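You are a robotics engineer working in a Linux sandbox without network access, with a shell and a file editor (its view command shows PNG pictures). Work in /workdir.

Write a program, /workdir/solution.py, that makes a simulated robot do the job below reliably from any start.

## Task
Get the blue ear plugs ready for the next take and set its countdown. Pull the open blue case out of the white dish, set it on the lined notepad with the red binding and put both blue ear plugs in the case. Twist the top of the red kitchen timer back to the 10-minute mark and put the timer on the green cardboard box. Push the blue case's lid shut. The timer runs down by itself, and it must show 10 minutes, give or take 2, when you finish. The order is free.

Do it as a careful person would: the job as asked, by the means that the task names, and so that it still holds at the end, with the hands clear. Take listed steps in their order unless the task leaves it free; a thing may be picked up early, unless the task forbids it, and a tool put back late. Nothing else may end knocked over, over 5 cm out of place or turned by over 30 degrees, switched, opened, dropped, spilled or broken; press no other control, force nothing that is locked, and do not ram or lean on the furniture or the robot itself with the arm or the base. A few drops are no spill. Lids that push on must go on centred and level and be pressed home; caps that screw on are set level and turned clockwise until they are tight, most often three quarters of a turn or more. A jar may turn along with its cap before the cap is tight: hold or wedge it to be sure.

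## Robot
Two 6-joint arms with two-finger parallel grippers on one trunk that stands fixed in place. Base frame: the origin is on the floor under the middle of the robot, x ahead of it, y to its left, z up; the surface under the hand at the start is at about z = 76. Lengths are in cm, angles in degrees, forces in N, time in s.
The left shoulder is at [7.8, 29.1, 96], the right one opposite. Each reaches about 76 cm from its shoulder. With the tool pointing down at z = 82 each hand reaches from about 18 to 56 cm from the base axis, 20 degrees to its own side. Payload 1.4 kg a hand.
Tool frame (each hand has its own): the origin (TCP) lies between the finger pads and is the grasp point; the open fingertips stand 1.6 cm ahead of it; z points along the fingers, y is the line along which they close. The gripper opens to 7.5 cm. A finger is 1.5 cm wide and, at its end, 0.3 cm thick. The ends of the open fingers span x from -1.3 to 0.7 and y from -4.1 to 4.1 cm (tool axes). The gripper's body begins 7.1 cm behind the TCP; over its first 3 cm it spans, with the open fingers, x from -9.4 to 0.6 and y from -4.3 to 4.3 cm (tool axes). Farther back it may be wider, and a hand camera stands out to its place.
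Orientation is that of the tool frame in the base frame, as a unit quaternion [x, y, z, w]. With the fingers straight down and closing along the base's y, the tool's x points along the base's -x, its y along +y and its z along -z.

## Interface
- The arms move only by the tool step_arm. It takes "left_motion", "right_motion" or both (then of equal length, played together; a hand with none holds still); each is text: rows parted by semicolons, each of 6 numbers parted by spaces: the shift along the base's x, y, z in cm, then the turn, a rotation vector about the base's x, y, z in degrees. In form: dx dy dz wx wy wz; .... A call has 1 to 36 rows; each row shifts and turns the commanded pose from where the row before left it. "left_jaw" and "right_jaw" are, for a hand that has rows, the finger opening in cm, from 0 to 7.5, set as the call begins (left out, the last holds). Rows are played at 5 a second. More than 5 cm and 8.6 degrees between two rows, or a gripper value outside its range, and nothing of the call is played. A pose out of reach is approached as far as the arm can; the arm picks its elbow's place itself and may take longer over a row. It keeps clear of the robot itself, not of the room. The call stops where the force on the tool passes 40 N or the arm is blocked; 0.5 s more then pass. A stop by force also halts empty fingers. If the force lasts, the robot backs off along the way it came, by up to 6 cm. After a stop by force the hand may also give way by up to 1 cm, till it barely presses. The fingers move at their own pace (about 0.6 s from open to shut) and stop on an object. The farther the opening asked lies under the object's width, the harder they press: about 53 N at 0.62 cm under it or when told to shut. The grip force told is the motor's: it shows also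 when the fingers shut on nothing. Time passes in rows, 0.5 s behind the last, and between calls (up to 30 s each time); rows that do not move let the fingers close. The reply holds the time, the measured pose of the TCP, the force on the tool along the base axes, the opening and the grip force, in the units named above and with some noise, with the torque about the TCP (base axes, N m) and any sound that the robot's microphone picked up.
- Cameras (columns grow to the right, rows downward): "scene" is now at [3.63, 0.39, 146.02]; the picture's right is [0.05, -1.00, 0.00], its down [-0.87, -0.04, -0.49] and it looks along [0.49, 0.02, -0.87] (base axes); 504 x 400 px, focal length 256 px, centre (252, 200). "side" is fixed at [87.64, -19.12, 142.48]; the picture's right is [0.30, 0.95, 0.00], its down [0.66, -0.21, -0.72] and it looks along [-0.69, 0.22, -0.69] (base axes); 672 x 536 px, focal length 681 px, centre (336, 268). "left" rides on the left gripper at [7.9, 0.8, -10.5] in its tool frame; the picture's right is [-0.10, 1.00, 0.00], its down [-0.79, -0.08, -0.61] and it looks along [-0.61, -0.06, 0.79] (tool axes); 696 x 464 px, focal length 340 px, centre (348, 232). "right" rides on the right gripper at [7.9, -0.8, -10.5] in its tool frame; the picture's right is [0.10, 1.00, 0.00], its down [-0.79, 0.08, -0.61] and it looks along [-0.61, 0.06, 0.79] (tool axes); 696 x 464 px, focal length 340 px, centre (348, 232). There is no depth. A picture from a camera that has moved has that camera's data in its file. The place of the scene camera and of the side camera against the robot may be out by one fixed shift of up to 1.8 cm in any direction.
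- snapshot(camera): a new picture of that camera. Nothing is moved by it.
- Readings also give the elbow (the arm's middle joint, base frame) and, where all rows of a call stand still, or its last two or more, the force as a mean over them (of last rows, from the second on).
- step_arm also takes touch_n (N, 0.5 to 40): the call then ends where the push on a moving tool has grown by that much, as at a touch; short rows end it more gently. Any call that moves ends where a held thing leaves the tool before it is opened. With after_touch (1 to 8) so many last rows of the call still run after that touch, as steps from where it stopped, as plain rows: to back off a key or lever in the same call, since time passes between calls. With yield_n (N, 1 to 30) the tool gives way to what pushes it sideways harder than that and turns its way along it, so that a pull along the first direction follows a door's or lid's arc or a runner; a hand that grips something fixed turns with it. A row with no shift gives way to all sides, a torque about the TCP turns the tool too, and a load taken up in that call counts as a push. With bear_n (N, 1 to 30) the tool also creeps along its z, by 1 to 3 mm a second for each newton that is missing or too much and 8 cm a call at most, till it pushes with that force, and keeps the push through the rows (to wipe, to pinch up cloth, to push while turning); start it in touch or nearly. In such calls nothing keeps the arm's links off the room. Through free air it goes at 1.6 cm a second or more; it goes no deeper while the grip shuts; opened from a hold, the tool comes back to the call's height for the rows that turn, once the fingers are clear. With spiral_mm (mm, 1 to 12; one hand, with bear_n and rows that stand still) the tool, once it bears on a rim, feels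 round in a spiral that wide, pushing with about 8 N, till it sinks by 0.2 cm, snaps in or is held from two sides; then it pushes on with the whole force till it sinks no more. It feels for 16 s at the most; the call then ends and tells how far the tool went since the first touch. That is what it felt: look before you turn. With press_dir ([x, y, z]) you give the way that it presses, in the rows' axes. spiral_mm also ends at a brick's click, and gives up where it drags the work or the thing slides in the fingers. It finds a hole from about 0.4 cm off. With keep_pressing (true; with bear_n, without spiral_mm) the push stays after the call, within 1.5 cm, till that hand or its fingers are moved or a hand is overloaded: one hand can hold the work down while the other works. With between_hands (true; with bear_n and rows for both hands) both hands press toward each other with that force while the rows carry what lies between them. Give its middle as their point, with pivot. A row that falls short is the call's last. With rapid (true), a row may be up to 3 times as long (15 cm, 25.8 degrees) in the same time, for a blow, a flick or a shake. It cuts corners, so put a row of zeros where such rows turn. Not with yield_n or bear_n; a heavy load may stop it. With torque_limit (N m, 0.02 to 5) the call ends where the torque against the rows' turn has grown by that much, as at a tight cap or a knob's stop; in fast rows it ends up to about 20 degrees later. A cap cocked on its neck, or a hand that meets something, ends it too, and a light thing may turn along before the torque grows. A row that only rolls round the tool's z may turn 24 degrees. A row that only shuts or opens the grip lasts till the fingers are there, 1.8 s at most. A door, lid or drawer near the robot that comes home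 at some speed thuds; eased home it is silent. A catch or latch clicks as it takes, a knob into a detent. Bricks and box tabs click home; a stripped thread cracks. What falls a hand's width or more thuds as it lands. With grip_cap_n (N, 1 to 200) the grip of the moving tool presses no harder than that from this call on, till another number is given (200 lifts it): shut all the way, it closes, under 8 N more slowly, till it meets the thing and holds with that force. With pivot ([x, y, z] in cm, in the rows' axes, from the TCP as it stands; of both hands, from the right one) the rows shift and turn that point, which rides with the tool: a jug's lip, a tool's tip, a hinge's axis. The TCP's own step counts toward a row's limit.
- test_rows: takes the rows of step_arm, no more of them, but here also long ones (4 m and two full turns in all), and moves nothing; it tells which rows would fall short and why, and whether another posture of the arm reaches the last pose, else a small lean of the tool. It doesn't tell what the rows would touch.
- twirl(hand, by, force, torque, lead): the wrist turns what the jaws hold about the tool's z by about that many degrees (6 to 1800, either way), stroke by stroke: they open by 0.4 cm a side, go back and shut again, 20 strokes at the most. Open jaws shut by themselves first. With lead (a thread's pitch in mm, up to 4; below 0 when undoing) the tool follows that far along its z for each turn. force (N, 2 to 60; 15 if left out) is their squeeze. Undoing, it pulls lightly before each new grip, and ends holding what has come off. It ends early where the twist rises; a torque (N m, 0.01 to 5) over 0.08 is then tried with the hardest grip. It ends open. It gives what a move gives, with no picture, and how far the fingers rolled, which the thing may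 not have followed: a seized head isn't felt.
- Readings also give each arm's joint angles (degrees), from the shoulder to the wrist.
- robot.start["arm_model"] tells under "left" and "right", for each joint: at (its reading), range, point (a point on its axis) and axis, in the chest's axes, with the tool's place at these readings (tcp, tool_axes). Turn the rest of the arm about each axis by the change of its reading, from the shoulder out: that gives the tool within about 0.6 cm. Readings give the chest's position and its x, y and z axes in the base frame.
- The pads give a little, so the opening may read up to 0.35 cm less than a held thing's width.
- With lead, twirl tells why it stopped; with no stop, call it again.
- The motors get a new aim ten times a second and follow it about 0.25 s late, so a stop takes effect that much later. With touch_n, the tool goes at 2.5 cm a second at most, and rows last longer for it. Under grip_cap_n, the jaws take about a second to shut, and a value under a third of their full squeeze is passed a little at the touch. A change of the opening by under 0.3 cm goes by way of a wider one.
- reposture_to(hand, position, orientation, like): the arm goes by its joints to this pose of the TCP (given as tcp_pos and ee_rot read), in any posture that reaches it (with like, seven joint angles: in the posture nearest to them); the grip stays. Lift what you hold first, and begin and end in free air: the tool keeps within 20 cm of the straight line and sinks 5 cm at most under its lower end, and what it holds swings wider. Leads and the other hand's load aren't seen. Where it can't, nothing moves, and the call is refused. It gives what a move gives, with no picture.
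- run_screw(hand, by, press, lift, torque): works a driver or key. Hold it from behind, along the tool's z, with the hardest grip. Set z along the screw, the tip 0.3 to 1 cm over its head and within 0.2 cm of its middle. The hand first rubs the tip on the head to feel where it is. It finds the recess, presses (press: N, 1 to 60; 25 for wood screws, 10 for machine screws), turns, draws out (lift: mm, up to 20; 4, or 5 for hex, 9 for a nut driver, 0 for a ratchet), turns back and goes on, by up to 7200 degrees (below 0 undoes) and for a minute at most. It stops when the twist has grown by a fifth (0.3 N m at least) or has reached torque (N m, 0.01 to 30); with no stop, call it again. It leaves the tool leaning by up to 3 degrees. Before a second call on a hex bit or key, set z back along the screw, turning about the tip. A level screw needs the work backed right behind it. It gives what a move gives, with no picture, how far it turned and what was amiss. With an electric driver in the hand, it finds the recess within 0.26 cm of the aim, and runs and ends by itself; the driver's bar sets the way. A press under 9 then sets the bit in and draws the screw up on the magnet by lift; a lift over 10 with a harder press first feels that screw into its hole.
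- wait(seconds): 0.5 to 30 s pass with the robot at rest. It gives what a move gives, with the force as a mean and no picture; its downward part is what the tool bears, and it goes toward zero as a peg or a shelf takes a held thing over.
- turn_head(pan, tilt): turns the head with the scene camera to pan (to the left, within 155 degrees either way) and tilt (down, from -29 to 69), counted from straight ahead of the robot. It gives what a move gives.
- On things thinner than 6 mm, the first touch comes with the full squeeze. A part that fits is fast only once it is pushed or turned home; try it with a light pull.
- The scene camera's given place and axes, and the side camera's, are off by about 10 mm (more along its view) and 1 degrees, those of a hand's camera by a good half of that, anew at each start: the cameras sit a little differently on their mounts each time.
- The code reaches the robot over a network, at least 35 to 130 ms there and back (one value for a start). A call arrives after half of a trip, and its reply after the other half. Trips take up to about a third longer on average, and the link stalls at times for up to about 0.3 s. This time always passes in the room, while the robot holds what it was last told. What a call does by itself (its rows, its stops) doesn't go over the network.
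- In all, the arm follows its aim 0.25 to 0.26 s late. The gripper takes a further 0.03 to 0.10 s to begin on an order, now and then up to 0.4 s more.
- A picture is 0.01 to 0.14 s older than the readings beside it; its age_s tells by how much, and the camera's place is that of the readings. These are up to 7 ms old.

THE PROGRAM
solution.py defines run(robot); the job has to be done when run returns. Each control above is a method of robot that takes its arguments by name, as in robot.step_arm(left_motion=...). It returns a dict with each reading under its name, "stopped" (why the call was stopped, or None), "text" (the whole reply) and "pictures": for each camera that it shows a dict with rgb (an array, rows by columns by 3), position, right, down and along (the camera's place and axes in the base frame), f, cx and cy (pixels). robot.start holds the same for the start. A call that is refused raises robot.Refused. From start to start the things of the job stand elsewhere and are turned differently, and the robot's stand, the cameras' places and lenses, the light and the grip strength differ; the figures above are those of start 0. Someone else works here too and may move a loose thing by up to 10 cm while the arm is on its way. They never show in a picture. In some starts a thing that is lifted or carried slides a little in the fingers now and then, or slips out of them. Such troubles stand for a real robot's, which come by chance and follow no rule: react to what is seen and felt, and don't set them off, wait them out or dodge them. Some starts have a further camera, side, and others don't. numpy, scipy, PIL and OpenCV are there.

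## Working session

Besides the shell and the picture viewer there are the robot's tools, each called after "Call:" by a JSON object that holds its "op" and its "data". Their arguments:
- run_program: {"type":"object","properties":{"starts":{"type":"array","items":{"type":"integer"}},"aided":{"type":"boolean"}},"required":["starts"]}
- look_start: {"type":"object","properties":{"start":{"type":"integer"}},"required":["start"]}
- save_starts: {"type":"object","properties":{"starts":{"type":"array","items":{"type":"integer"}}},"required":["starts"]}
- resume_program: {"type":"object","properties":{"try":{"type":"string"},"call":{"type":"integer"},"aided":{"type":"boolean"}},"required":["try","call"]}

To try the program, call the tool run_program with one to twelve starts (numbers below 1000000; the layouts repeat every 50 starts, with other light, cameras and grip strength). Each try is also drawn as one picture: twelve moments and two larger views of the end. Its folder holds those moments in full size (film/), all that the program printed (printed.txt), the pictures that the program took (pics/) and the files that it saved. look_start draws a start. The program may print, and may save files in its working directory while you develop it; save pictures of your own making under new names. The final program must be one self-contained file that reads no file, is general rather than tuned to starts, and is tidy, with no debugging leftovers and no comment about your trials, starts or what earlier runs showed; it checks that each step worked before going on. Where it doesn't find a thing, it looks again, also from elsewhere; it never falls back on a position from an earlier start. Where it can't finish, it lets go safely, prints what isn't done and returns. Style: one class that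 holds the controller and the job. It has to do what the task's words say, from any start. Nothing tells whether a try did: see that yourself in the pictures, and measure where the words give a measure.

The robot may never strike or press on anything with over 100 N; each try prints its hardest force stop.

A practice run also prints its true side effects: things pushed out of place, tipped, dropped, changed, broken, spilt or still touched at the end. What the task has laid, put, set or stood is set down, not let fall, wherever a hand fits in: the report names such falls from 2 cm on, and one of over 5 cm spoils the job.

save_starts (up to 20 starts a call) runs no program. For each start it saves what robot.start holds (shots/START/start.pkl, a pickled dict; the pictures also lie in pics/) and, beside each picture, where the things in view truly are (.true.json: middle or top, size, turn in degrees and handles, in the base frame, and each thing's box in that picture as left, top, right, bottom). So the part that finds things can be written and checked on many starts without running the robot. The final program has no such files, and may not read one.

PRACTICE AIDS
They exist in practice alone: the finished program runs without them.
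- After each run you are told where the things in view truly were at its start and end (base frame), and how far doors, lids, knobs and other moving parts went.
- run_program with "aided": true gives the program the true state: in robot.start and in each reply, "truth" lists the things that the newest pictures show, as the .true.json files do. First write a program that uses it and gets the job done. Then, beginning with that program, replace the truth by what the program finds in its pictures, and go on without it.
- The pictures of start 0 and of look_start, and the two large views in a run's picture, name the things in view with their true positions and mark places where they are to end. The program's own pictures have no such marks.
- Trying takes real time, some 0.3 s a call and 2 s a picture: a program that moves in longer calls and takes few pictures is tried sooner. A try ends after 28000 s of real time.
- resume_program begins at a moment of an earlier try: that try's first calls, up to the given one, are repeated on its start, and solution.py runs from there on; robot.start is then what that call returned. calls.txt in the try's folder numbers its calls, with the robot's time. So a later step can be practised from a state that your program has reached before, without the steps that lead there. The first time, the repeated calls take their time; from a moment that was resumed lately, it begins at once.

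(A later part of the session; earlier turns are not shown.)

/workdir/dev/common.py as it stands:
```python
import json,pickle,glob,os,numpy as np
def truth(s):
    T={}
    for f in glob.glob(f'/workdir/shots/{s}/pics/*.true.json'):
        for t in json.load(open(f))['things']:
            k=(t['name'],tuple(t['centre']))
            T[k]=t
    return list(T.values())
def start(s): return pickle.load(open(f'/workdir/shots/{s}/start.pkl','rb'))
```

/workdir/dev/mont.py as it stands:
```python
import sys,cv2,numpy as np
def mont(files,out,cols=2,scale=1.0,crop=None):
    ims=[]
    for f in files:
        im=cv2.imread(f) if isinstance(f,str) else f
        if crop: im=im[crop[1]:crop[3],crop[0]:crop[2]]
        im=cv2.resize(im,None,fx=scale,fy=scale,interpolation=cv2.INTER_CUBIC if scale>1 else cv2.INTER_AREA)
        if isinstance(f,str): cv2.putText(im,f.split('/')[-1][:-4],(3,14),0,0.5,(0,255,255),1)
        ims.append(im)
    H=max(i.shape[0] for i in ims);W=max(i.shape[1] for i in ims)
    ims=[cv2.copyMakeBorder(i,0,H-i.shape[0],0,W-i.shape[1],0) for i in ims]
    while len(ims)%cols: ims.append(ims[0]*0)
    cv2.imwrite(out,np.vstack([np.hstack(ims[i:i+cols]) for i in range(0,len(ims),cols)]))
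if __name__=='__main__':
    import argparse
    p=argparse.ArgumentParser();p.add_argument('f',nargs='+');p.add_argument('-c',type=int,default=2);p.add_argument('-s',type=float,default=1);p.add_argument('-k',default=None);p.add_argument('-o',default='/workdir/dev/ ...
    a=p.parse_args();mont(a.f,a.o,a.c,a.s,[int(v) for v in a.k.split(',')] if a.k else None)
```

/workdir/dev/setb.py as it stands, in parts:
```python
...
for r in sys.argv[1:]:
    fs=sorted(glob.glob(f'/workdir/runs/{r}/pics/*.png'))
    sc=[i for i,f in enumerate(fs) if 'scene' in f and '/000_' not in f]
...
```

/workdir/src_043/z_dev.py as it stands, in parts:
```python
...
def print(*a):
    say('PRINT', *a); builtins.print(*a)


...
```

View /workdir/dev/m.png

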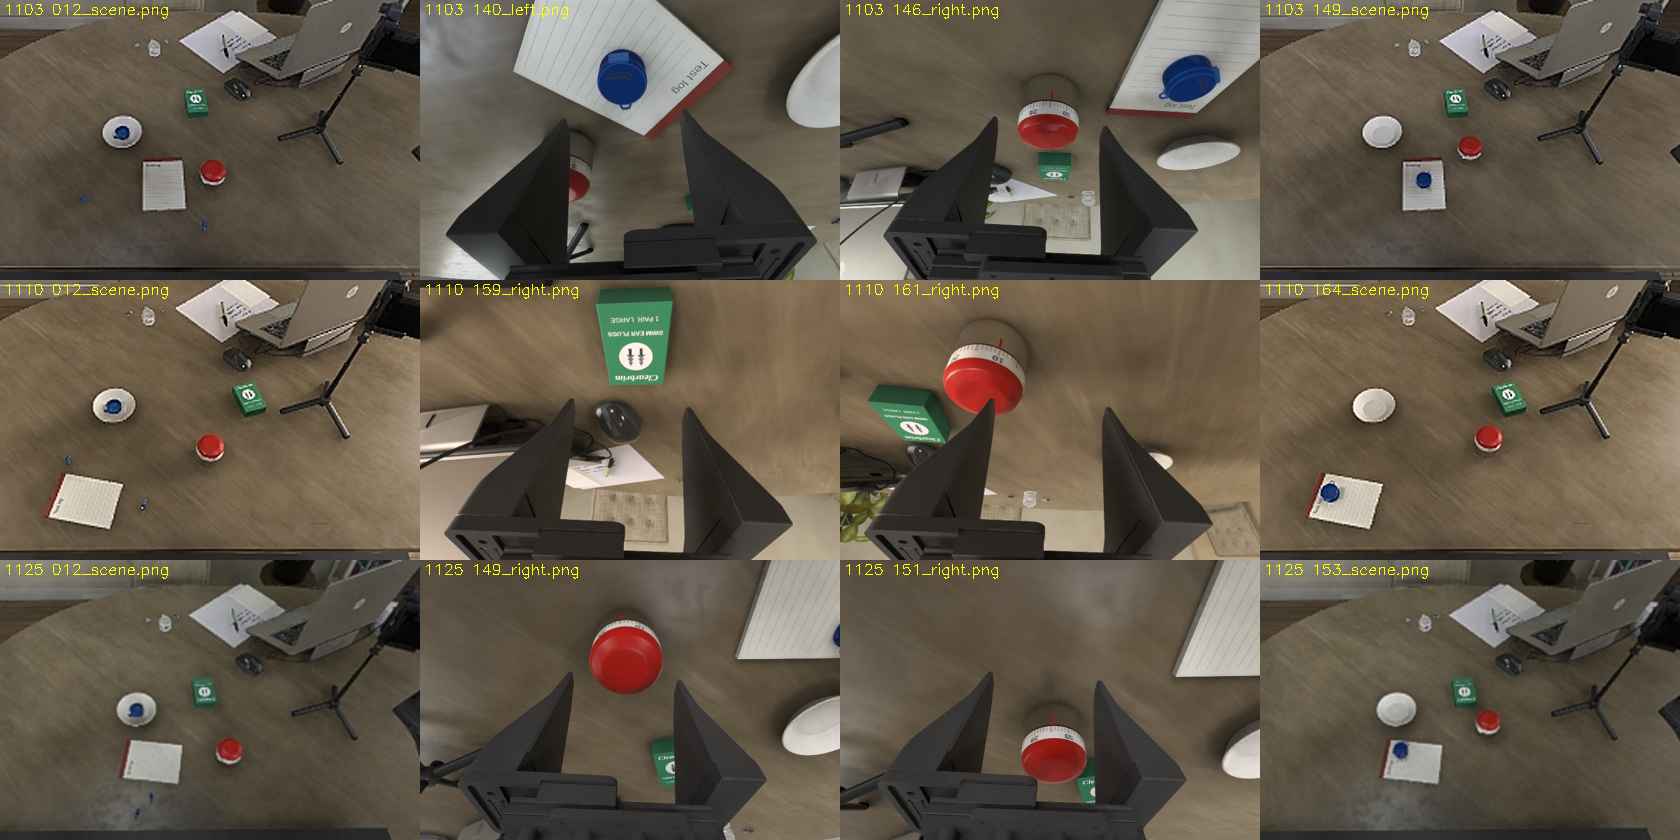

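Call:
{"op": "run_program", "data": {"starts": [1200,1202,1204,1206,1208,1211,1212,1215,1216,1219,1221,1223]}}

```text
start 1200: the program ran to its end; ended at 214 s after 165 calls; force stops 0; side effects: none; picture: runs/044_start1200/film.png
truly, at the start (base frame, cm): ear plug case middle [55.0, 9.0, 77.6], turned -90.0 degrees; test log pad middle [39.7, 21.2, 76.3], turned 83.0 degrees; two-flange ear plug middle [29.5, 0.4, 76.6], turned 156.0 degrees; two-flange ear plug middle [23.7, -9.5, 76.6], turned 108.0 degrees; dial middle [41.0, -15.0, 80.8], turned to 104.1 degrees (shut 0.0, open 355.0); kitchen timer middle [41.0, -15.0, 77.7], turned -90.0 degrees; large ear plug box middle [44.6, -25.0, 77.3], turned -10.0 degrees; ear plug case lid middle [51.7, 9.0, 80.1], turned to 120.0 degrees (shut 0.0, open 170.0); demonstration ear block middle [51.5, 63.4, 78.1], turned -90.0 degrees; drying dish middle [55.0, 9.0, 77.2], turned -90.0 degrees
truly, at the end (base frame, cm): ear plug case middle [39.2, 21.7, 77.5], turned -99.0 degrees; test log pad middle [39.7, 21.2, 76.3], turned 83.0 degrees; two-flange ear plug middle [39.1, 20.9, 77.4], turned 171.0 degrees; two-flange ear plug middle [39.1, 22.6, 77.4], turned -171.0 degrees; dial middle [44.3, -24.9, 83.4], turned to 59.8 degrees (shut 0.0, open 355.0); kitchen timer middle [44.3, -24.9, 80.3], turned -90.0 degrees; large ear plug box middle [44.6, -25.0, 77.3], turned -9.0 degrees; ear plug case lid middle [39.3, 21.7, 78.7], turned to -0.0 degrees (shut 0.0, open 170.0); mobile phone middle [50.3, -50.5, 108.4], turned -112.0 degrees; table tripod middle [55.1, -42.8, 94.2], turned -90.0 degrees; pocket camera middle [55.0, -45.1, 109.4], turned -112.0 degrees; camera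 head middle [55.3, -44.6, 114.6], turned to -0.0 degrees (shut -45.0, open 45.0); camera swivel arm middle [55.6, -43.5, 114.3], turned to -0.0 degrees (shut -90.0, open 90.0); demonstration ear block middle [51.5, 63.4, 78.1], turned -90.0 degrees; camera cable middle [66.4, -38.1, 89.2]
truly, parts that move: dial turns from 0 (shut) to 355 (open) degrees: 104.1 at the start, 59.8 to 104.1 on the way, 59.8 at the end; ear plug case lid turns from 0 (shut) to 170 (open) degrees: 120 at the start, -0 to 120.7 on the way, -0 at the end; camera swivel arm turns from -90 (shut) to 90 (open) degrees: -0 at the start, -0 to -0 on the way, -0 at the end; camera head turns from -45 (shut) to 45 (open) degrees: -0 at the start, -0 to -0 on the way, -0 at the end; right mouse button slides from 0 (shut) to 1 (open) mm: -0 at the start, -0 to -0 on the way, -0 at the end; ear plug case lid turns from 0 (shut) to 170 (open) degrees: 120 at the start, 120 to 120 on the way, 120 at the end; ear plug case lid turns from 0 (shut) to 170 (open) degrees: 26 at the start, 26 to 26 on the way, 26 at the end; ear plug case lid turns from 0 (shut) to 170 (open) degrees: 120 at the start, 120 to 120 on the way, 120 at the end
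Done; the timer shows 10.0 minutes.

start 1202: the program ran to its end; ended at 175 s after 142 calls; force stops 0; side effects: none; picture: runs/044_start1202/film.png
truly, at the start (base frame, cm): ear plug case middle [55.0, 4.0, 77.6], turned -90.0 degrees; test log pad middle [41.7, 0.3, 76.3], turned 1.0 degrees; two-flange ear plug middle [39.0, 13.4, 76.6], turned 24.0 degrees; two-flange ear plug middle [28.6, -9.3, 76.6], turned 51.0 degrees; dial middle [41.0, -20.0, 80.8], turned to 104.2 degrees (shut 0.0, open 355.0); kitchen timer middle [41.0, -20.0, 77.7], turned -90.0 degrees; large ear plug box middle [51.4, -30.1, 77.3], turned 47.0 degrees; ear plug case lid middle [51.7, 4.0, 80.1], turned to 120.0 degrees (shut 0.0, open 170.0); drying dish middle [55.0, 4.0, 77.2], turned -90.0 degrees; table tripod middle [55.1, -47.7, 94.2], turned -90.0 degrees; pocket camera middle [55.0, -50.1, 109.4], turned -112.0 degrees; mobile phone middle [50.3, -55.4, 108.4], turned -112.0 degrees; camera cable middle [66.4, -43.1, 89.2]; right mouse button middle [69.8, -30.4, 78.5], slid to -0.0 (shut 0.0, open 0.1); mouse wheel middle [70.5, -31.6, 78.4], turned to -0.0 degrees (shut 0.0, open 360.0); laptop power plug middle [71.3, -36.8, 83.8], turned -154.0 degrees
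truly, at the end (base frame, cm): ear plug case middle [39.5, -2.4, 77.5], turned -127.0 degrees; test log pad middle [41.7, 0.3, 76.3], turned 2.0 degrees; two-flange ear plug middle [39.2, -2.8, 77.4], turned -28.0 degrees; two-flange ear plug middle [39.8, -1.9, 77.4], turned 137.0 degrees; dial middle [51.1, -30.4, 83.4], turned to 59.2 degrees (shut 0.0, open 355.0); kitchen timer middle [51.1, -30.4, 80.3], turned -100.0 degrees; large ear plug box middle [51.4, -30.1, 77.3], turned 47.0 degrees; ear plug case lid middle [39.5, -2.5, 78.7], turned to -0.0 degrees (shut 0.0, open 170.0); mobile phone middle [50.3, -55.4, 108.4], turned -112.0 degrees; table tripod middle [55.1, -47.7, 94.2], turned -90.0 degrees; pocket camera middle [55.0, -50.1, 109.4], turned -112.0 degrees; camera head middle [55.3, -49.5, 114.6], turned to -0.0 degrees (shut -45.0, open 45.0); camera swivel arm middle [55.6, -48.5, 114.3], turned to -0.0 degrees (shut -90.0, open 90.0); demonstration ear block middle [51.5, 58.4, 78.1], turned -90.0 degrees; camera cable middle [66.4, -43.1, 89.2]
truly, parts that move: dial turns from 0 (shut) to 355 (open) degrees: 104.2 at the start, 59.2 to 104.2 on the way, 59.2 at the end; ear plug case lid turns from 0 (shut) to 170 (open) degrees: 120 at the start, -0 to 120.3 on the way, -0 at the end; right mouse button slides from 0 (shut) to 1 (open) mm: -0 at the start, -0 to -0 on the way, -0 at the end; mouse wheel turns from 0 (shut) to 360 (open) degrees: -0 at the start, -0 to -0 on the way, -0 at the end; camera head turns from -45 (shut) to 45 (open) degrees: -0 at the start, -0 to -0 on the way, -0 at the end; camera swivel arm turns from -90 (shut) to 90 (open) degrees: -0 at the start, -0 to -0 on the way, -0 at the end; ear plug case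 lid turns from 0 (shut) to 170 (open) degrees: 120 at the start, 120 to 120 on the way, 120 at the end; ear plug case lid turns from 0 (shut) to 170 (open) degrees: 26 at the start, 26 to 26 on the way, 26 at the end
Done; the timer shows 9.9 minutes.

start 1204: the program ran to its end; ended at 215 s after 171 calls; force stops 0; side effects: none; picture: runs/044_start1204/film.png
truly, at the start (base frame, cm): ear plug case middle [60.0, 4.0, 77.6], turned -90.0 degrees; test log pad middle [44.8, -0.9, 76.3], turned 93.0 degrees; two-flange ear plug middle [41.1, 15.4, 76.5], turned 49.0 degrees; two-flange ear plug middle [32.1, -14.3, 76.6], turned 129.0 degrees; dial middle [46.0, -20.0, 80.8], turned to 104.2 degrees (shut 0.0, open 355.0); kitchen timer middle [46.0, -20.0, 77.7], turned -90.0 degrees; large ear plug box middle [69.9, -18.0, 77.3], turned -91.0 degrees; ear plug case lid middle [56.7, 4.0, 80.1], turned to 120.0 degrees (shut 0.0, open 170.0); drying dish middle [60.0, 4.0, 77.2], turned -90.0 degrees
truly, at the end (base frame, cm): ear plug case middle [42.2, -1.5, 77.5], turned -129.0 degrees; test log pad middle [44.8, -0.9, 76.3], turned 93.0 degrees; two-flange ear plug middle [41.9, -2.1, 77.4], turned -47.0 degrees; two-flange ear plug middle [42.6, -1.0, 77.4], turned 144.0 degrees; dial middle [69.6, -18.0, 83.4], turned to 58.6 degrees (shut 0.0, open 355.0); kitchen timer middle [69.6, -18.0, 80.3], turned -90.0 degrees; large ear plug box middle [69.9, -18.0, 77.3], turned -91.0 degrees; ear plug case lid middle [42.2, -1.5, 78.7], turned to -0.0 degrees (shut 0.0, open 170.0); mobile phone middle [55.3, -55.5, 108.4], turned -112.0 degrees; table tripod middle [60.1, -47.8, 94.2], turned -90.0 degrees; pocket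 camera middle [60.0, -50.1, 109.4], turned -112.0 degrees; camera head middle [60.3, -49.6, 114.6], turned to -0.0 degrees (shut -45.0, open 45.0); camera swivel arm middle [60.6, -48.5, 114.3], turned to -0.0 degrees (shut -90.0, open 90.0); demonstration ear block middle [56.5, 58.4, 78.1], turned -90.0 degrees
truly, parts that move: dial turns from 0 (shut) to 355 (open) degrees: 104.2 at the start, 58.6 to 104.2 on the way, 58.6 at the end; ear plug case lid turns from 0 (shut) to 170 (open) degrees: 120 at the start, -0 to 120.2 on the way, -0 at the end; camera head turns from -45 (shut) to 45 (open) degrees: -0 at the start, -0 to -0 on the way, -0 at the end; camera swivel arm turns from -90 (shut) to 90 (open) degrees: -0 at the start, -0 to -0 on the way, -0 at the end; ear plug case lid turns from 0 (shut) to 170 (open) degrees: 120 at the start, 120 to 120 on the way, 120 at the end; ear plug case lid turns from 0 (shut) to 170 (open) degrees: 26 at the start, 26 to 26 on the way, 26 at the end; right mouse button slides from 0 (shut) to 1 (open) mm: -0 at the start, -0 to -0 on the way, -0 at the end; ear plug case lid turns from 0 (shut) to 170 (open) degrees: 120 at the start, 120 to 120 on the way, 120 at the end
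Done; the timer shows 9.8 minutes.

start 1206: the program ran to its end; ended at 214 s after 165 calls; force stops 0; side effects: none; picture: runs/044_start1206/film.png
truly, at the start (base frame, cm): ear plug case middle [55.0, 9.0, 77.6], turned -90.0 degrees; test log pad middle [35.3, 17.5, 76.3], turned 85.0 degrees; two-flange ear plug middle [32.4, -3.1, 76.6], turned -94.0 degrees; two-flange ear plug middle [26.5, -7.3, 76.6], turned 30.0 degrees; dial middle [41.0, -15.0, 80.8], turned to 104.2 degrees (shut 0.0, open 355.0); kitchen timer middle [41.0, -15.0, 77.7], turned -90.0 degrees; large ear plug box middle [58.9, -7.3, 77.3], turned -31.0 degrees; ear plug case lid middle [51.7, 9.0, 80.1], turned to 120.0 degrees (shut 0.0, open 170.0); drying dish middle [55.0, 9.0, 77.2], turned -90.0 degrees; table tripod middle [55.1, -42.7, 94.2], turned -90.0 degrees; camera cable middle [66.4, -38.1, 89.2]
truly, at the end (base frame, cm): ear plug case middle [35.8, 18.2, 77.5], turned -113.0 degrees; test log pad middle [35.3, 17.5, 76.3], turned 85.0 degrees; two-flange ear plug middle [35.7, 18.6, 77.4], turned -27.0 degrees; two-flange ear plug middle [35.3, 17.6, 77.4], turned -34.0 degrees; dial middle [58.5, -7.5, 83.4], turned to 59.9 degrees (shut 0.0, open 355.0); kitchen timer middle [58.5, -7.5, 80.3], turned -79.0 degrees; large ear plug box middle [58.9, -7.3, 77.3], turned -31.0 degrees; ear plug case lid middle [35.8, 18.2, 78.7], turned to -0.0 degrees (shut 0.0, open 170.0); mobile phone middle [50.3, -50.4, 108.4], turned -112.0 degrees; table tripod middle [55.1, -42.7, 94.2], turned -90.0 degrees; pocket camera middle [55.0, -45.1, 109.4], turned -112.0 degrees; camera head middle [55.3, -44.5, 114.6], turned to -0.0 degrees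 (shut -45.0, open 45.0); camera swivel arm middle [55.6, -43.5, 114.3], turned to -0.0 degrees (shut -90.0, open 90.0); demonstration ear block middle [51.5, 63.4, 78.1], turned -90.0 degrees; camera cable middle [66.4, -38.1, 89.2]
truly, parts that move: dial turns from 0 (shut) to 355 (open) degrees: 104.2 at the start, 59.9 to 104.2 on the way, 59.9 at the end; ear plug case lid turns from 0 (shut) to 170 (open) degrees: 120 at the start, -0 to 120.2 on the way, -0 at the end; right mouse button slides from 0 (shut) to 1 (open) mm: -0 at the start, -0 to -0 on the way, -0 at the end; mouse wheel turns from 0 (shut) to 360 (open) degrees: -0 at the start, -0 to -0 on the way, -0 at the end; left mouse button slides from 0 (shut) to 1 (open) mm: -0 at the start, -0 to -0 on the way, -0 at the end; camera head turns from -45 (shut) to 45 (open) degrees: -0 at the start, -0 to -0 on the way, -0 at the end; camera swivel arm turns from -90 (shut) to 90 (open) degrees: -0 at the start, -0 to -0 on the way, -0 at the end; ear plug case lid turns from 0 (shut) to 170 (open) degrees: 120 at the start, 120 to 120 on the way, 120 at the end
Done; the timer shows 10.0 minutes.

start 1208: the program ran to its end; ended at 195 s after 156 calls; force stops 0; side effects: none; picture: runs/044_start1208/film.png
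truly, at the start (base frame, cm): ear plug case middle [50.0, 9.0, 77.6], turned -90.0 degrees; test log pad middle [34.4, 9.6, 76.3], turned 165.0 degrees; two-flange ear plug middle [23.8, 12.5, 76.6], turned -159.0 degrees; two-flange ear plug middle [20.7, -11.5, 76.6], turned -138.0 degrees; dial middle [36.0, -15.0, 80.8], turned to 104.1 degrees (shut 0.0, open 355.0); kitchen timer middle [36.0, -15.0, 77.7], turned -90.0 degrees; large ear plug box middle [53.8, -14.1, 77.3], turned 151.0 degrees; ear plug case lid middle [46.7, 9.0, 80.1], turned to 120.0 degrees (shut 0.0, open 170.0); demonstration ear block middle [46.5, 63.4, 78.1], turned -90.0 degrees; table tripod middle [50.1, -42.8, 94.2], turned -90.0 degrees; drying dish middle [50.0, 9.0, 77.2], turned -90.0 degrees; camera cable middle [61.4, -38.1, 89.2]; right mouse button middle [64.8, -25.4, 78.5], slid to -0.0 (shut 0.0, open 0.1); computer mouse middle [67.4, -25.1, 77.7], turned -141.0 degrees
truly, at the end (base frame, cm): ear plug case middle [36.5, 9.6, 77.5], turned -120.0 degrees; test log pad middle [34.4, 9.6, 76.3], turned 165.0 degrees; two-flange ear plug middle [36.6, 9.3, 77.4], turned 141.0 degrees; two-flange ear plug middle [37.0, 10.3, 77.5], turned 143.0 degrees; dial middle [53.6, -14.2, 83.4], turned to 60.0 degrees (shut 0.0, open 355.0); kitchen timer middle [53.6, -14.2, 80.3], turned -80.0 degrees; large ear plug box middle [53.8, -14.1, 77.3], turned 151.0 degrees; ear plug case lid middle [36.6, 9.5, 78.7], turned to -0.0 degrees (shut 0.0, open 170.0); mobile phone middle [45.3, -50.5, 108.4], turned -112.0 degrees; table tripod middle [50.1, -42.8, 94.2], turned -90.0 degrees; pocket camera middle [50.0, -45.1, 109.4], turned -112.0 degrees; camera head middle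 [50.3, -44.6, 114.6], turned to -0.0 degrees (shut -45.0, open 45.0); camera swivel arm middle [50.6, -43.5, 114.3], turned to -0.0 degrees (shut -90.0, open 90.0); demonstration ear block middle [46.5, 63.4, 78.1], turned -90.0 degrees; camera cable middle [61.4, -38.1, 89.2]; laptop lid middle [70.3, -49.8, 96.6], turned to 113.5 degrees (shut 0.0, open 135.0)
truly, parts that move: dial turns from 0 (shut) to 355 (open) degrees: 104.1 at the start, 60 to 104.1 on the way, 60 at the end; ear plug case lid turns from 0 (shut) to 170 (open) degrees: 120 at the start, -0 to 120.1 on the way, -0 at the end; right mouse button slides from 0 (shut) to 1 (open) mm: -0 at the start, -0 to -0 on the way, -0 at the end; mouse wheel turns from 0 (shut) to 360 (open) degrees: -0 at the start, -0 to -0 on the way, -0 at the end; left mouse button slides from 0 (shut) to 1 (open) mm: -0 at the start, -0 to -0 on the way, -0 at the end; laptop lid turns from 0 (shut) to 135 (open) degrees: 113.5 at the start, 113.5 to 113.5 on the way, 113.5 at the end; camera head turns from -45 (shut) to 45 (open) degrees: -0 at the start, -0 to -0 on the way, -0 at the end; camera swivel arm turns from -90 (shut) to 90 (open) degrees: -0 at the start, -0 to -0 on the way, -0 at the end
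Done; the timer shows 10.1 minutes.

start 1211: the program ran to its end; ended at 228 s after 171 calls; force stops 0; side effects: none; picture: runs/044_start1211/film.png
truly, at the start (base frame, cm): ear plug case middle [60.0, 4.0, 77.6], turned -90.0 degrees; test log pad middle [47.0, 6.1, 76.3], turned 171.0 degrees; two-flange ear plug middle [26.7, 1.1, 76.5], turned 44.0 degrees; two-flange ear plug middle [43.9, -6.9, 76.6], turned 114.0 degrees; dial middle [46.0, -20.0, 80.8], turned to 104.2 degrees (shut 0.0, open 355.0); kitchen timer middle [46.0, -20.0, 77.7], turned -90.0 degrees; large ear plug box middle [59.7, -17.3, 77.3], turned 178.0 degrees; ear plug case lid middle [56.7, 4.0, 80.1], turned to 120.0 degrees (shut 0.0, open 170.0); drying dish middle [60.0, 4.0, 77.2], turned -90.0 degrees
truly, at the end (base frame, cm): ear plug case middle [45.3, 9.0, 77.5], turned -122.0 degrees; test log pad middle [47.0, 6.1, 76.3], turned 171.0 degrees; two-flange ear plug middle [44.9, 8.4, 77.4], turned -33.0 degrees; two-flange ear plug middle [45.3, 9.5, 77.4], turned -33.0 degrees; dial middle [59.3, -17.5, 83.4], turned to 59.6 degrees (shut 0.0, open 355.0); kitchen timer middle [59.3, -17.5, 80.3], turned -90.0 degrees; large ear plug box middle [59.7, -17.3, 77.3], turned 178.0 degrees; ear plug case lid middle [45.4, 9.0, 78.7], turned to -0.0 degrees (shut 0.0, open 170.0); mobile phone middle [55.3, -55.5, 108.4], turned -112.0 degrees; table tripod middle [60.1, -47.8, 94.2], turned -90.0 degrees; pocket camera middle [60.0, -50.1, 109.4], turned -112.0 degrees; camera head middle [60.3, -49.6, 114.6], turned to -0.0 degrees (shut -45.0, open 45.0); camera swivel arm middle [60.6, -48.5, 114.3], turned to -0.0 degrees (shut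 -90.0, open 90.0); demonstration ear block middle [56.5, 58.4, 78.1], turned -90.0 degrees
truly, parts that move: dial turns from 0 (shut) to 355 (open) degrees: 104.2 at the start, 59.6 to 104.2 on the way, 59.6 at the end; ear plug case lid turns from 0 (shut) to 170 (open) degrees: 120 at the start, -0 to 120.3 on the way, -0 at the end; camera head turns from -45 (shut) to 45 (open) degrees: -0 at the start, -0 to -0 on the way, -0 at the end; camera swivel arm turns from -90 (shut) to 90 (open) degrees: -0 at the start, -0 to -0 on the way, -0 at the end; ear plug case lid turns from 0 (shut) to 170 (open) degrees: 120 at the start, 120 to 120 on the way, 120 at the end; ear plug case lid turns from 0 (shut) to 170 (open) degrees: 26 at the start, 26 to 26 on the way, 26 at the end; right mouse button slides from 0 (shut) to 1 (open) mm: -0 at the start, -0 to -0 on the way, -0 at the end; ear plug case lid turns from 0 (shut) to 170 (open) degrees: 120 at the start, 120 to 120 on the way, 120 at the end
Done; the timer shows 10.0 minutes.

start 1212: the program ran to its end; ended at 196 s after 156 calls; force stops 0; side effects: none; picture: runs/044_start1212/film.png
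truly, at the start (base frame, cm): ear plug case middle [60.0, 9.0, 77.6], turned -90.0 degrees; test log pad middle [41.9, 21.7, 76.3], turned -173.0 degrees; two-flange ear plug middle [42.9, 1.4, 76.6], turned -90.0 degrees; two-flange ear plug middle [26.0, 0.1, 76.6], turned -38.0 degrees; dial middle [46.0, -15.0, 80.8], turned to 104.2 degrees (shut 0.0, open 355.0); kitchen timer middle [46.0, -15.0, 77.7], turned -90.0 degrees; large ear plug box middle [57.3, -13.2, 77.3], turned 0.0 degrees; ear plug case lid middle [56.7, 9.0, 80.1], turned to 120.0 degrees (shut 0.0, open 170.0); drying dish middle [60.0, 9.0, 77.2], turned -90.0 degrees
truly, at the end (base frame, cm): ear plug case middle [42.6, 22.5, 77.5], turned -92.0 degrees; test log pad middle [41.9, 21.7, 76.3], turned -173.0 degrees; two-flange ear plug middle [42.5, 23.0, 77.4], turned -11.0 degrees; two-flange ear plug middle [42.6, 21.8, 77.4], turned 3.0 degrees; dial middle [57.1, -13.4, 83.4], turned to 58.9 degrees (shut 0.0, open 355.0); kitchen timer middle [57.1, -13.4, 80.3], turned -80.0 degrees; large ear plug box middle [57.3, -13.2, 77.3], turned 0.0 degrees; ear plug case lid middle [42.6, 22.5, 78.7], turned to -0.0 degrees (shut 0.0, open 170.0); mobile phone middle [55.3, -50.5, 108.4], turned -112.0 degrees; table tripod middle [60.1, -42.8, 94.2], turned -90.0 degrees; pocket camera middle [60.0, -45.1, 109.4], turned -112.0 degrees; camera head middle [60.3, -44.6, 114.6], turned to -0.0 degrees (shut -45.0, open 45.0); camera swivel arm middle [60.6, -43.5, 114.3], turned to -0.0 degrees (shut -90.0, open 90.0); demonstration ear block middle [56.5, 63.4, 78.1], turned -90.0 degrees
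truly, parts that move: dial turns from 0 (shut) to 355 (open) degrees: 104.2 at the start, 58.9 to 104.2 on the way, 58.9 at the end; ear plug case lid turns from 0 (shut) to 170 (open) degrees: 120 at the start, -0 to 120.3 on the way, -0 at the end; camera swivel arm turns from -90 (shut) to 90 (open) degrees: -0 at the start, -0 to -0 on the way, -0 at the end; camera head turns from -45 (shut) to 45 (open) degrees: -0 at the start, -0 to -0 on the way, -0 at the end; ear plug case lid turns from 0 (shut) to 170 (open) degrees: 120 at the start, 120 to 120 on the way, 120 at the end; ear plug case lid turns from 0 (shut) to 170 (open) degrees: 26 at the start, 26 to 26 on the way, 26 at the end; right mouse button slides from 0 (shut) to 1 (open) mm: -0 at the start, -0 to -0 on the way, -0 at the end; ear plug case lid turns from 0 (shut) to 170 (open) degrees: 120 at the start, 120 to 120 on the way, 120 at the end
Done; the timer shows 9.8 minutes.

start 1215: the program ran to its end; ended at 224 s after 173 calls; force stops 0; side effects: none; picture: runs/044_start1215/film.png
truly, at the start (base frame, cm): ear plug case middle [50.0, 9.0, 77.6], turned -90.0 degrees; test log pad middle [35.1, 14.3, 76.3], turned 165.0 degrees; two-flange ear plug middle [29.1, -2.0, 76.6], turned 12.0 degrees; two-flange ear plug middle [20.3, -9.7, 76.6], turned 106.0 degrees; dial middle [36.0, -15.0, 80.8], turned to 104.2 degrees (shut 0.0, open 355.0); kitchen timer middle [36.0, -15.0, 77.7], turned -90.0 degrees; large ear plug box middle [59.8, -10.5, 77.3], turned -1.0 degrees; ear plug case lid middle [46.7, 9.0, 80.1], turned to 120.0 degrees (shut 0.0, open 170.0); drying dish middle [50.0, 9.0, 77.2], turned -90.0 degrees; table tripod middle [50.1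, -42.8, 94.2], turned -90.0 degrees; pocket camera middle [50.0, -45.1, 109.4], turned -112.0 degrees; camera swivel arm middle [50.6, -43.5, 114.3], turned to -0.0 degrees (shut -90.0, open 90.0); camera head middle [50.3, -44.6, 114.6], turned to -0.0 degrees (shut -45.0, open 45.0)
truly, at the end (base frame, cm): ear plug case middle [35.8, 14.7, 77.5], turned -120.0 degrees; test log pad middle [35.1, 14.3, 76.3], turned 165.0 degrees; two-flange ear plug middle [35.8, 15.0, 77.4], turned -33.0 degrees; two-flange ear plug middle [35.5, 14.0, 77.4], turned 155.0 degrees; dial middle [59.7, -10.6, 83.4], turned to 58.2 degrees (shut 0.0, open 355.0); kitchen timer middle [59.7, -10.6, 80.3], turned -78.0 degrees; large ear plug box middle [59.9, -10.5, 77.3], turned -1.0 degrees; ear plug case lid middle [35.9, 14.7, 78.7], turned to -0.0 degrees (shut 0.0, open 170.0); mobile phone middle [45.3, -50.5, 108.4], turned -112.0 degrees; table tripod middle [50.1, -42.8, 94.2], turned -90.0 degrees; pocket camera middle [50.0, -45.1, 109.4], turned -112.0 degrees; camera head middle [50.3, -44.6, 114.6], turned to -0.0 degrees (shut -45.0, open 45.0); camera swivel arm middle [50.6, -43.5, 114.3], turned to -0.0 degrees (shut -90.0, open 90.0); demonstration ear block middle [46.5, 63.4, 78.1], turned -90.0 degrees; camera cable middle [61.4, -38.1, 89.2]; laptop lid middle [70.3, -49.8, 96.6], turned to 113.5 degrees (shut 0.0, open 135.0)
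truly, parts that move: dial turns from 0 (shut) to 355 (open) degrees: 104.2 at the start, 58.2 to 104.2 on the way, 58.2 at the end; ear plug case lid turns from 0 (shut) to 170 (open) degrees: 120 at the start, -0 to 120.1 on the way, -0 at the end; camera swivel arm turns from -90 (shut) to 90 (open) degrees: -0 at the start, -0 to -0 on the way, -0 at the end; camera head turns from -45 (shut) to 45 (open) degrees: -0 at the start, -0 to -0 on the way, -0 at the end; right mouse button slides from 0 (shut) to 1 (open) mm: -0 at the start, -0 to -0 on the way, -0 at the end; laptop lid turns from 0 (shut) to 135 (open) degrees: 113.5 at the start, 113.5 to 113.5 on the way, 113.5 at the end; ear plug case lid turns from 0 (shut) to 170 (open) degrees: 120 at the start, 120 to 120 on the way, 120 at the end; ear plug case lid turns from 0 (shut) to 170 (open) degrees: 26 at the start, 26 to 26 on the way, 26 at the end
Setback: the case is no longer where it was
Setback: the timer is no longer where it was
Done; the timer shows 9.8 minutes.

start 1216: the program ran to its end; ended at 226 s after 164 calls; force stops 0; side effects: none; picture: runs/044_start1216/film.png
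truly, at the start (base frame, cm): ear plug case middle [60.0, 9.0, 77.6], turned -90.0 degrees; test log pad middle [44.7, 16.5, 76.3], turned -89.0 degrees; two-flange ear plug middle [45.0, 2.8, 76.6], turned -130.0 degrees; two-flange ear plug middle [46.0, -7.3, 76.6], turned 31.0 degrees; dial middle [46.0, -15.0, 80.8], turned to 104.2 degrees (shut 0.0, open 355.0); kitchen timer middle [46.0, -15.0, 77.7], turned -90.0 degrees; large ear plug box middle [55.5, -17.7, 77.3], turned 9.0 degrees; ear plug case lid middle [56.7, 9.0, 80.1], turned to 120.0 degrees (shut 0.0, open 170.0); drying dish middle [60.0, 9.0, 77.2], turned -90.0 degrees
truly, at the end (base frame, cm): ear plug case middle [44.5, 16.8, 77.5], turned -104.0 degrees; test log pad middle [44.7, 16.5, 76.3], turned -89.0 degrees; two-flange ear plug middle [44.3, 16.1, 77.4], turned 171.0 degrees; two-flange ear plug middle [44.8, 17.0, 77.4], turned 169.0 degrees; dial middle [55.2, -17.8, 83.4], turned to 59.9 degrees (shut 0.0, open 355.0); kitchen timer middle [55.2, -17.8, 80.3], turned -89.0 degrees; large ear plug box middle [55.5, -17.7, 77.3], turned 9.0 degrees; ear plug case lid middle [44.6, 16.8, 78.7], turned to -0.0 degrees (shut 0.0, open 170.0); mobile phone middle [55.3, -50.5, 108.4], turned -112.0 degrees; table tripod middle [60.1, -42.8, 94.2], turned -90.0 degrees; pocket camera middle [60.0, -45.1, 109.4], turned -112.0 degrees; camera head middle [60.3, -44.6, 114.6], turned to -0.0 degrees (shut -45.0, open 45.0); camera swivel arm middle [60.6, -43.5, 114.3], turned to -0.0 degrees (shut -90.0, open 90.0); demonstration ear block middle [56.5, 63.4, 78.1], turned -90.0 degrees
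truly, parts that move: dial turns from 0 (shut) to 355 (open) degrees: 104.2 at the start, 59.9 to 104.2 on the way, 59.9 at the end; ear plug case lid turns from 0 (shut) to 170 (open) degrees: 120 at the start, -0 to 120.1 on the way, -0 at the end; camera swivel arm turns from -90 (shut) to 90 (open) degrees: -0 at the start, -0 to -0 on the way, -0 at the end; camera head turns from -45 (shut) to 45 (open) degrees: -0 at the start, -0 to -0 on the way, -0 at the end; ear plug case lid turns from 0 (shut) to 170 (open) degrees: 120 at the start, 120 to 120 on the way, 120 at the end; right mouse button slides from 0 (shut) to 1 (open) mm: -0 at the start, -0 to -0 on the way, -0 at the end; ear plug case lid turns from 0 (shut) to 170 (open) degrees: 26 at the start, 26 to 26 on the way, 26 at the end; ear plug case lid turns from 0 (shut) to 170 (open) degrees: 120 at the start, 120 to 120 on the way, 120 at the end
Done; the timer shows 10.0 minutes.

start 1219: the program ran to its end; ended at 190 s after 157 calls; force stops 0; side effects: none; picture: runs/044_start1219/film.png
truly, at the start (base frame, cm): ear plug case middle [55.0, 4.0, 77.6], turned -90.0 degrees; test log pad middle [41.0, 4.0, 76.3], turned 0.0 degrees; two-flange ear plug middle [36.5, 16.3, 76.6], turned -43.0 degrees; two-flange ear plug middle [27.0, 6.4, 76.6], turned -107.0 degrees; dial middle [41.0, -20.0, 80.8], turned to 104.1 degrees (shut 0.0, open 355.0); kitchen timer middle [41.0, -20.0, 77.7], turned -90.0 degrees; large ear plug box middle [63.0, -13.4, 77.3], turned 87.0 degrees; ear plug case lid middle [51.7, 4.0, 80.1], turned to 120.0 degrees (shut 0.0, open 170.0); drying dish middle [55.0, 4.0, 77.2], turned -90.0 degrees; demonstration ear block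 middle [51.5, 58.4, 78.1], turned -90.0 degrees; table tripod middle [55.1, -47.8, 94.2], turned -90.0 degrees
truly, at the end (base frame, cm): ear plug case middle [43.8, 1.9, 77.5], turned -123.0 degrees; test log pad middle [41.0, 4.0, 76.3], turned 0.0 degrees; two-flange ear plug middle [44.1, 2.2, 77.4], turned -15.0 degrees; two-flange ear plug middle [43.4, 1.5, 77.4], turned -30.0 degrees; dial middle [63.1, -13.4, 83.4], turned to 62.8 degrees (shut 0.0, open 355.0); kitchen timer middle [63.1, -13.4, 80.3], turned -79.0 degrees; large ear plug box middle [63.1, -13.4, 77.3], turned 87.0 degrees; ear plug case lid middle [43.8, 1.8, 78.7], turned to -0.0 degrees (shut 0.0, open 170.0); mobile phone middle [50.3, -55.5, 108.4], turned -112.0 degrees; table tripod middle [55.1, -47.8, 94.2], turned -90.0 degrees; pocket camera middle [55.0, -50.1, 109.4], turned -112.0 degrees; camera head middle [55.3, -49.6, 114.6], turned to -0.0 degrees (shut -45.0, open 45.0); camera swivel arm middle [55.6, -48.5, 114.3], turned to -0.0 degrees (shut -90.0, open 90.0); demonstration ear block middle [51.5, 58.4, 78.1], turned -90.0 degrees; camera cable middle [66.4, -43.1, 89.2]
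truly, parts that move: dial turns from 0 (shut) to 355 (open) degrees: 104.1 at the start, 61.2 to 104.1 on the way, 62.8 at the end; ear plug case lid turns from 0 (shut) to 170 (open) degrees: 120 at the start, -0 to 120.2 on the way, -0 at the end; camera swivel arm turns from -90 (shut) to 90 (open) degrees: -0 at the start, -0 to -0 on the way, -0 at the end; right mouse button slides from 0 (shut) to 1 (open) mm: -0 at the start, -0 to -0 on the way, -0 at the end; camera head turns from -45 (shut) to 45 (open) degrees: -0 at the start, -0 to -0 on the way, -0 at the end; mouse wheel turns from 0 (shut) to 360 (open) degrees: -0 at the start, -0 to -0 on the way, -0 at the end; ear plug case lid turns from 0 (shut) to 170 (open) degrees: 120 at the start, 120 to 120 on the way, 120 at the end; ear plug case lid turns from 0 (shut) to 170 (open) degrees: 26 at the start, 26 to 26 on the way, 26 at the end
Done; the timer shows 10.5 minutes.

start 1221: the program ran to its end; ended at 262 s after 217 calls; force stops 0; side effects: none; picture: runs/044_start1221/film.png
truly, at the start (base frame, cm): ear plug case middle [55.0, 9.0, 77.6], turned -90.0 degrees; test log pad middle [41.9, 23.1, 76.3], turned -1.0 degrees; two-flange ear plug middle [43.3, 11.9, 76.6], turned 61.0 degrees; two-flange ear plug middle [26.1, 3.9, 76.6], turned 92.0 degrees; dial middle [41.0, -15.0, 80.8], turned to 104.2 degrees (shut 0.0, open 355.0); kitchen timer middle [41.0, -15.0, 77.7], turned -90.0 degrees; large ear plug box middle [51.6, -8.9, 77.3], turned 160.0 degrees; ear plug case lid middle [51.7, 9.0, 80.1], turned to 120.0 degrees (shut 0.0, open 170.0); drying dish middle [55.0, 9.0, 77.2], turned -90.0 degrees
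truly, at the end (base frame, cm): ear plug case middle [41.7, 25.1, 77.5], turned -98.0 degrees; test log pad middle [41.9, 23.1, 76.3], turned -1.0 degrees; two-flange ear plug middle [41.9, 25.5, 77.4], turned 169.0 degrees; two-flange ear plug middle [41.5, 24.2, 77.4], turned 173.0 degrees; dial middle [51.1, -8.9, 83.4], turned to 56.3 degrees (shut 0.0, open 355.0); kitchen timer middle [51.1, -8.9, 80.3], turned -72.0 degrees; large ear plug box middle [51.6, -8.9, 77.3], turned 160.0 degrees; ear plug case lid middle [41.8, 25.0, 78.7], turned to -0.0 degrees (shut 0.0, open 170.0); mobile phone middle [50.3, -50.4, 108.4], turned -112.0 degrees; table tripod middle [55.1, -42.7, 94.2], turned -90.0 degrees; pocket camera middle [55.0, -45.1, 109.4], turned -112.0 degrees; camera head middle [55.3, -44.5, 114.6], turned to -0.0 degrees (shut -45.0, open 45.0); camera swivel arm middle [55.6, -43.5, 114.3], turned to -0.0 degrees (shut -90.0, open 90.0); demonstration ear block middle [51.5, 63.4, 78.1], turned -90.0 degrees; camera cable middle [66.4, -38.1, 89.2]
truly, parts that move: dial turns from 0 (shut) to 355 (open) degrees: 104.2 at the start, 54.9 to 104.2 on the way, 56.3 at the end; ear plug case lid turns from 0 (shut) to 170 (open) degrees: 120 at the start, -0 to 120.3 on the way, -0 at the end; right mouse button slides from 0 (shut) to 1 (open) mm: -0 at the start, -0 to -0 on the way, -0 at the end; mouse wheel turns from 0 (shut) to 360 (open) degrees: -0 at the start, -0 to -0 on the way, -0 at the end; left mouse button slides from 0 (shut) to 1 (open) mm: -0 at the start, -0 to -0 on the way, -0 at the end; camera head turns from -45 (shut) to 45 (open) degrees: -0 at the start, -0 to -0 on the way, -0 at the end; camera swivel arm turns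 from -90 (shut) to 90 (open) degrees: -0 at the start, -0 to -0 on the way, -0 at the end; ear plug case lid turns from 0 (shut) to 170 (open) degrees: 120 at the start, 120 to 120 on the way, 120 at the end
Setback: the right hand did not get there: stopped in row 4 (right hand): the held thing left the tool; the commanded pose is now the measured one
Setback: the right hand did not get there: stopped in row 5 (right hand): the held thing left the tool; the commanded pose is now the measured one
Done; the timer shows 9.3 minutes.

start 1223: the program ran to its end; ended at 185 s after 155 calls; force stops 0; side effects: none; picture: runs/044_start1223/film.png
truly, at the start (base frame, cm): ear plug case middle [55.0, 14.0, 77.6], turned -90.0 degrees; test log pad middle [40.6, 6.6, 76.3], turned -93.0 degrees; two-flange ear plug middle [33.0, 22.0, 76.6], turned -98.0 degrees; two-flange ear plug middle [23.8, 9.3, 76.6], turned 103.0 degrees; dial middle [41.0, -10.0, 80.8], turned to 104.2 degrees (shut 0.0, open 355.0); kitchen timer middle [41.0, -10.0, 77.7], turned -90.0 degrees; large ear plug box middle [54.4, -7.8, 77.3], turned -69.0 degrees; ear plug case lid middle [51.7, 14.0, 80.1], turned to 120.0 degrees (shut 0.0, open 170.0); drying dish middle [55.0, 14.0, 77.2], turned -90.0 degrees
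truly, at the end (base frame, cm): ear plug case middle [40.6, 6.8, 77.5], turned -152.0 degrees; test log pad middle [40.6, 6.6, 76.3], turned -93.0 degrees; two-flange ear plug middle [41.1, 7.1, 77.4], turned -63.0 degrees; two-flange ear plug middle [40.0, 6.6, 77.4], turned 92.0 degrees; dial middle [54.2, -8.0, 83.4], turned to 59.4 degrees (shut 0.0, open 355.0); kitchen timer middle [54.2, -8.0, 80.3], turned -80.0 degrees; large ear plug box middle [54.4, -7.8, 77.3], turned -69.0 degrees; ear plug case lid middle [40.6, 6.7, 78.7], turned to -0.0 degrees (shut 0.0, open 170.0); mobile phone middle [50.3, -45.5, 108.4], turned -112.0 degrees; table tripod middle [55.1, -37.8, 94.2], turned -90.0 degrees; pocket camera middle [55.0, -40.1, 109.4], turned -112.0 degrees; camera head middle [55.3, -39.6, 114.6], turned to -0.0 degrees (shut -45.0, open 45.0); camera swivel arm middle [55.6, -38.5, 114.3], turned to -0.0 degrees (shut -90.0, open 90.0); demonstration ear block middle [51.5, 68.4, 78.1], turned -90.0 degrees
truly, parts that move: dial turns from 0 (shut) to 355 (open) degrees: 104.2 at the start, 59.4 to 104.2 on the way, 59.4 at the end; ear plug case lid turns from 0 (shut) to 170 (open) degrees: 120 at the start, -0 to 120.3 on the way, -0 at the end; camera swivel arm turns from -90 (shut) to 90 (open) degrees: -0 at the start, -0 to -0 on the way, -0 at the end; laptop power button slides from 0 (shut) to 1 (open) mm: -0 at the start, -0 to -0 on the way, -0 at the end; right mouse button slides from 0 (shut) to 1 (open) mm: -0 at the start, -0 to -0 on the way, -0 at the end; left mouse button slides from 0 (shut) to 1 (open) mm: -0 at the start, -0 to -0 on the way, -0 at the end; camera head turns from -45 (shut) to 45 (open) degrees: -0 at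 the start, -0 to -0 on the way, -0 at the end; ear plug case lid turns from 0 (shut) to 170 (open) degrees: 120 at the start, 120 to 120 on the way, 120 at the end
Done; the timer shows 10.0 minutes.
```

```bash
cd /workdir/dev; cat > seq.py <<'E'
from lib import *
r,a,b=sys.argv[1],int(sys.argv[2]),int(sys.argv[3])
fs=[f for f in sorted(glob.glob(f'/workdir/runs/{r}/pics/*.png')) if a<=int(f.split('/')[-1][:3])<=b]
print([f.split('/')[-1][:5] for f in fs])
ims=[]
for f in fs[:30]:
    im=cv2.imread(f)
    im=cv2.resize(im[100:280,140:410],(300,200),interpolation=cv2.INTER_CUBIC) if 'scene' in f else cv2.resize(im,(300,200),interpolation=cv2.INTER_AREA)
    cv2.putText(im,f.split('/')[-1],(3,14),0,0.5,(0,255,255),1); ims.append(im)
mont(ims,sys.argv[4] if len(sys.argv)>4 else 'm.png',6)
E
ls ../runs/044_start1221/pics/*scene.png | xargs -n1 basename | tr '\n' ' '; ls ../runs/044_start1215/pics/*scene.png | xargs -n1 basename | tr '\n' ' '; python3 seq.py 044_start1221 160 270
```

```text
000_scene.png 012_scene.png 162_scene.png 163_scene.png 190_scene.png 191_scene.png 233_scene.png 248_scene.png 000_scene.png 012_scene.png 019_scene.png 034_scene.png 137_scene.png 165_scene.png 166_scene.png 185_scene.png 200_scene.png ['162_s', '163_s', '166_r', '168_r', '171_r', '173_r', '175_r', '179_r', '184_r', '190_s', '191_s', '194_r', '196_r', '198_r', '204_r', '213_r', '215_r', '217_r', '223_r', '226_r', '230_r', '232_r', '233_s', '234_r', '240_r', '245_l', '246_r', '248_s']
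```

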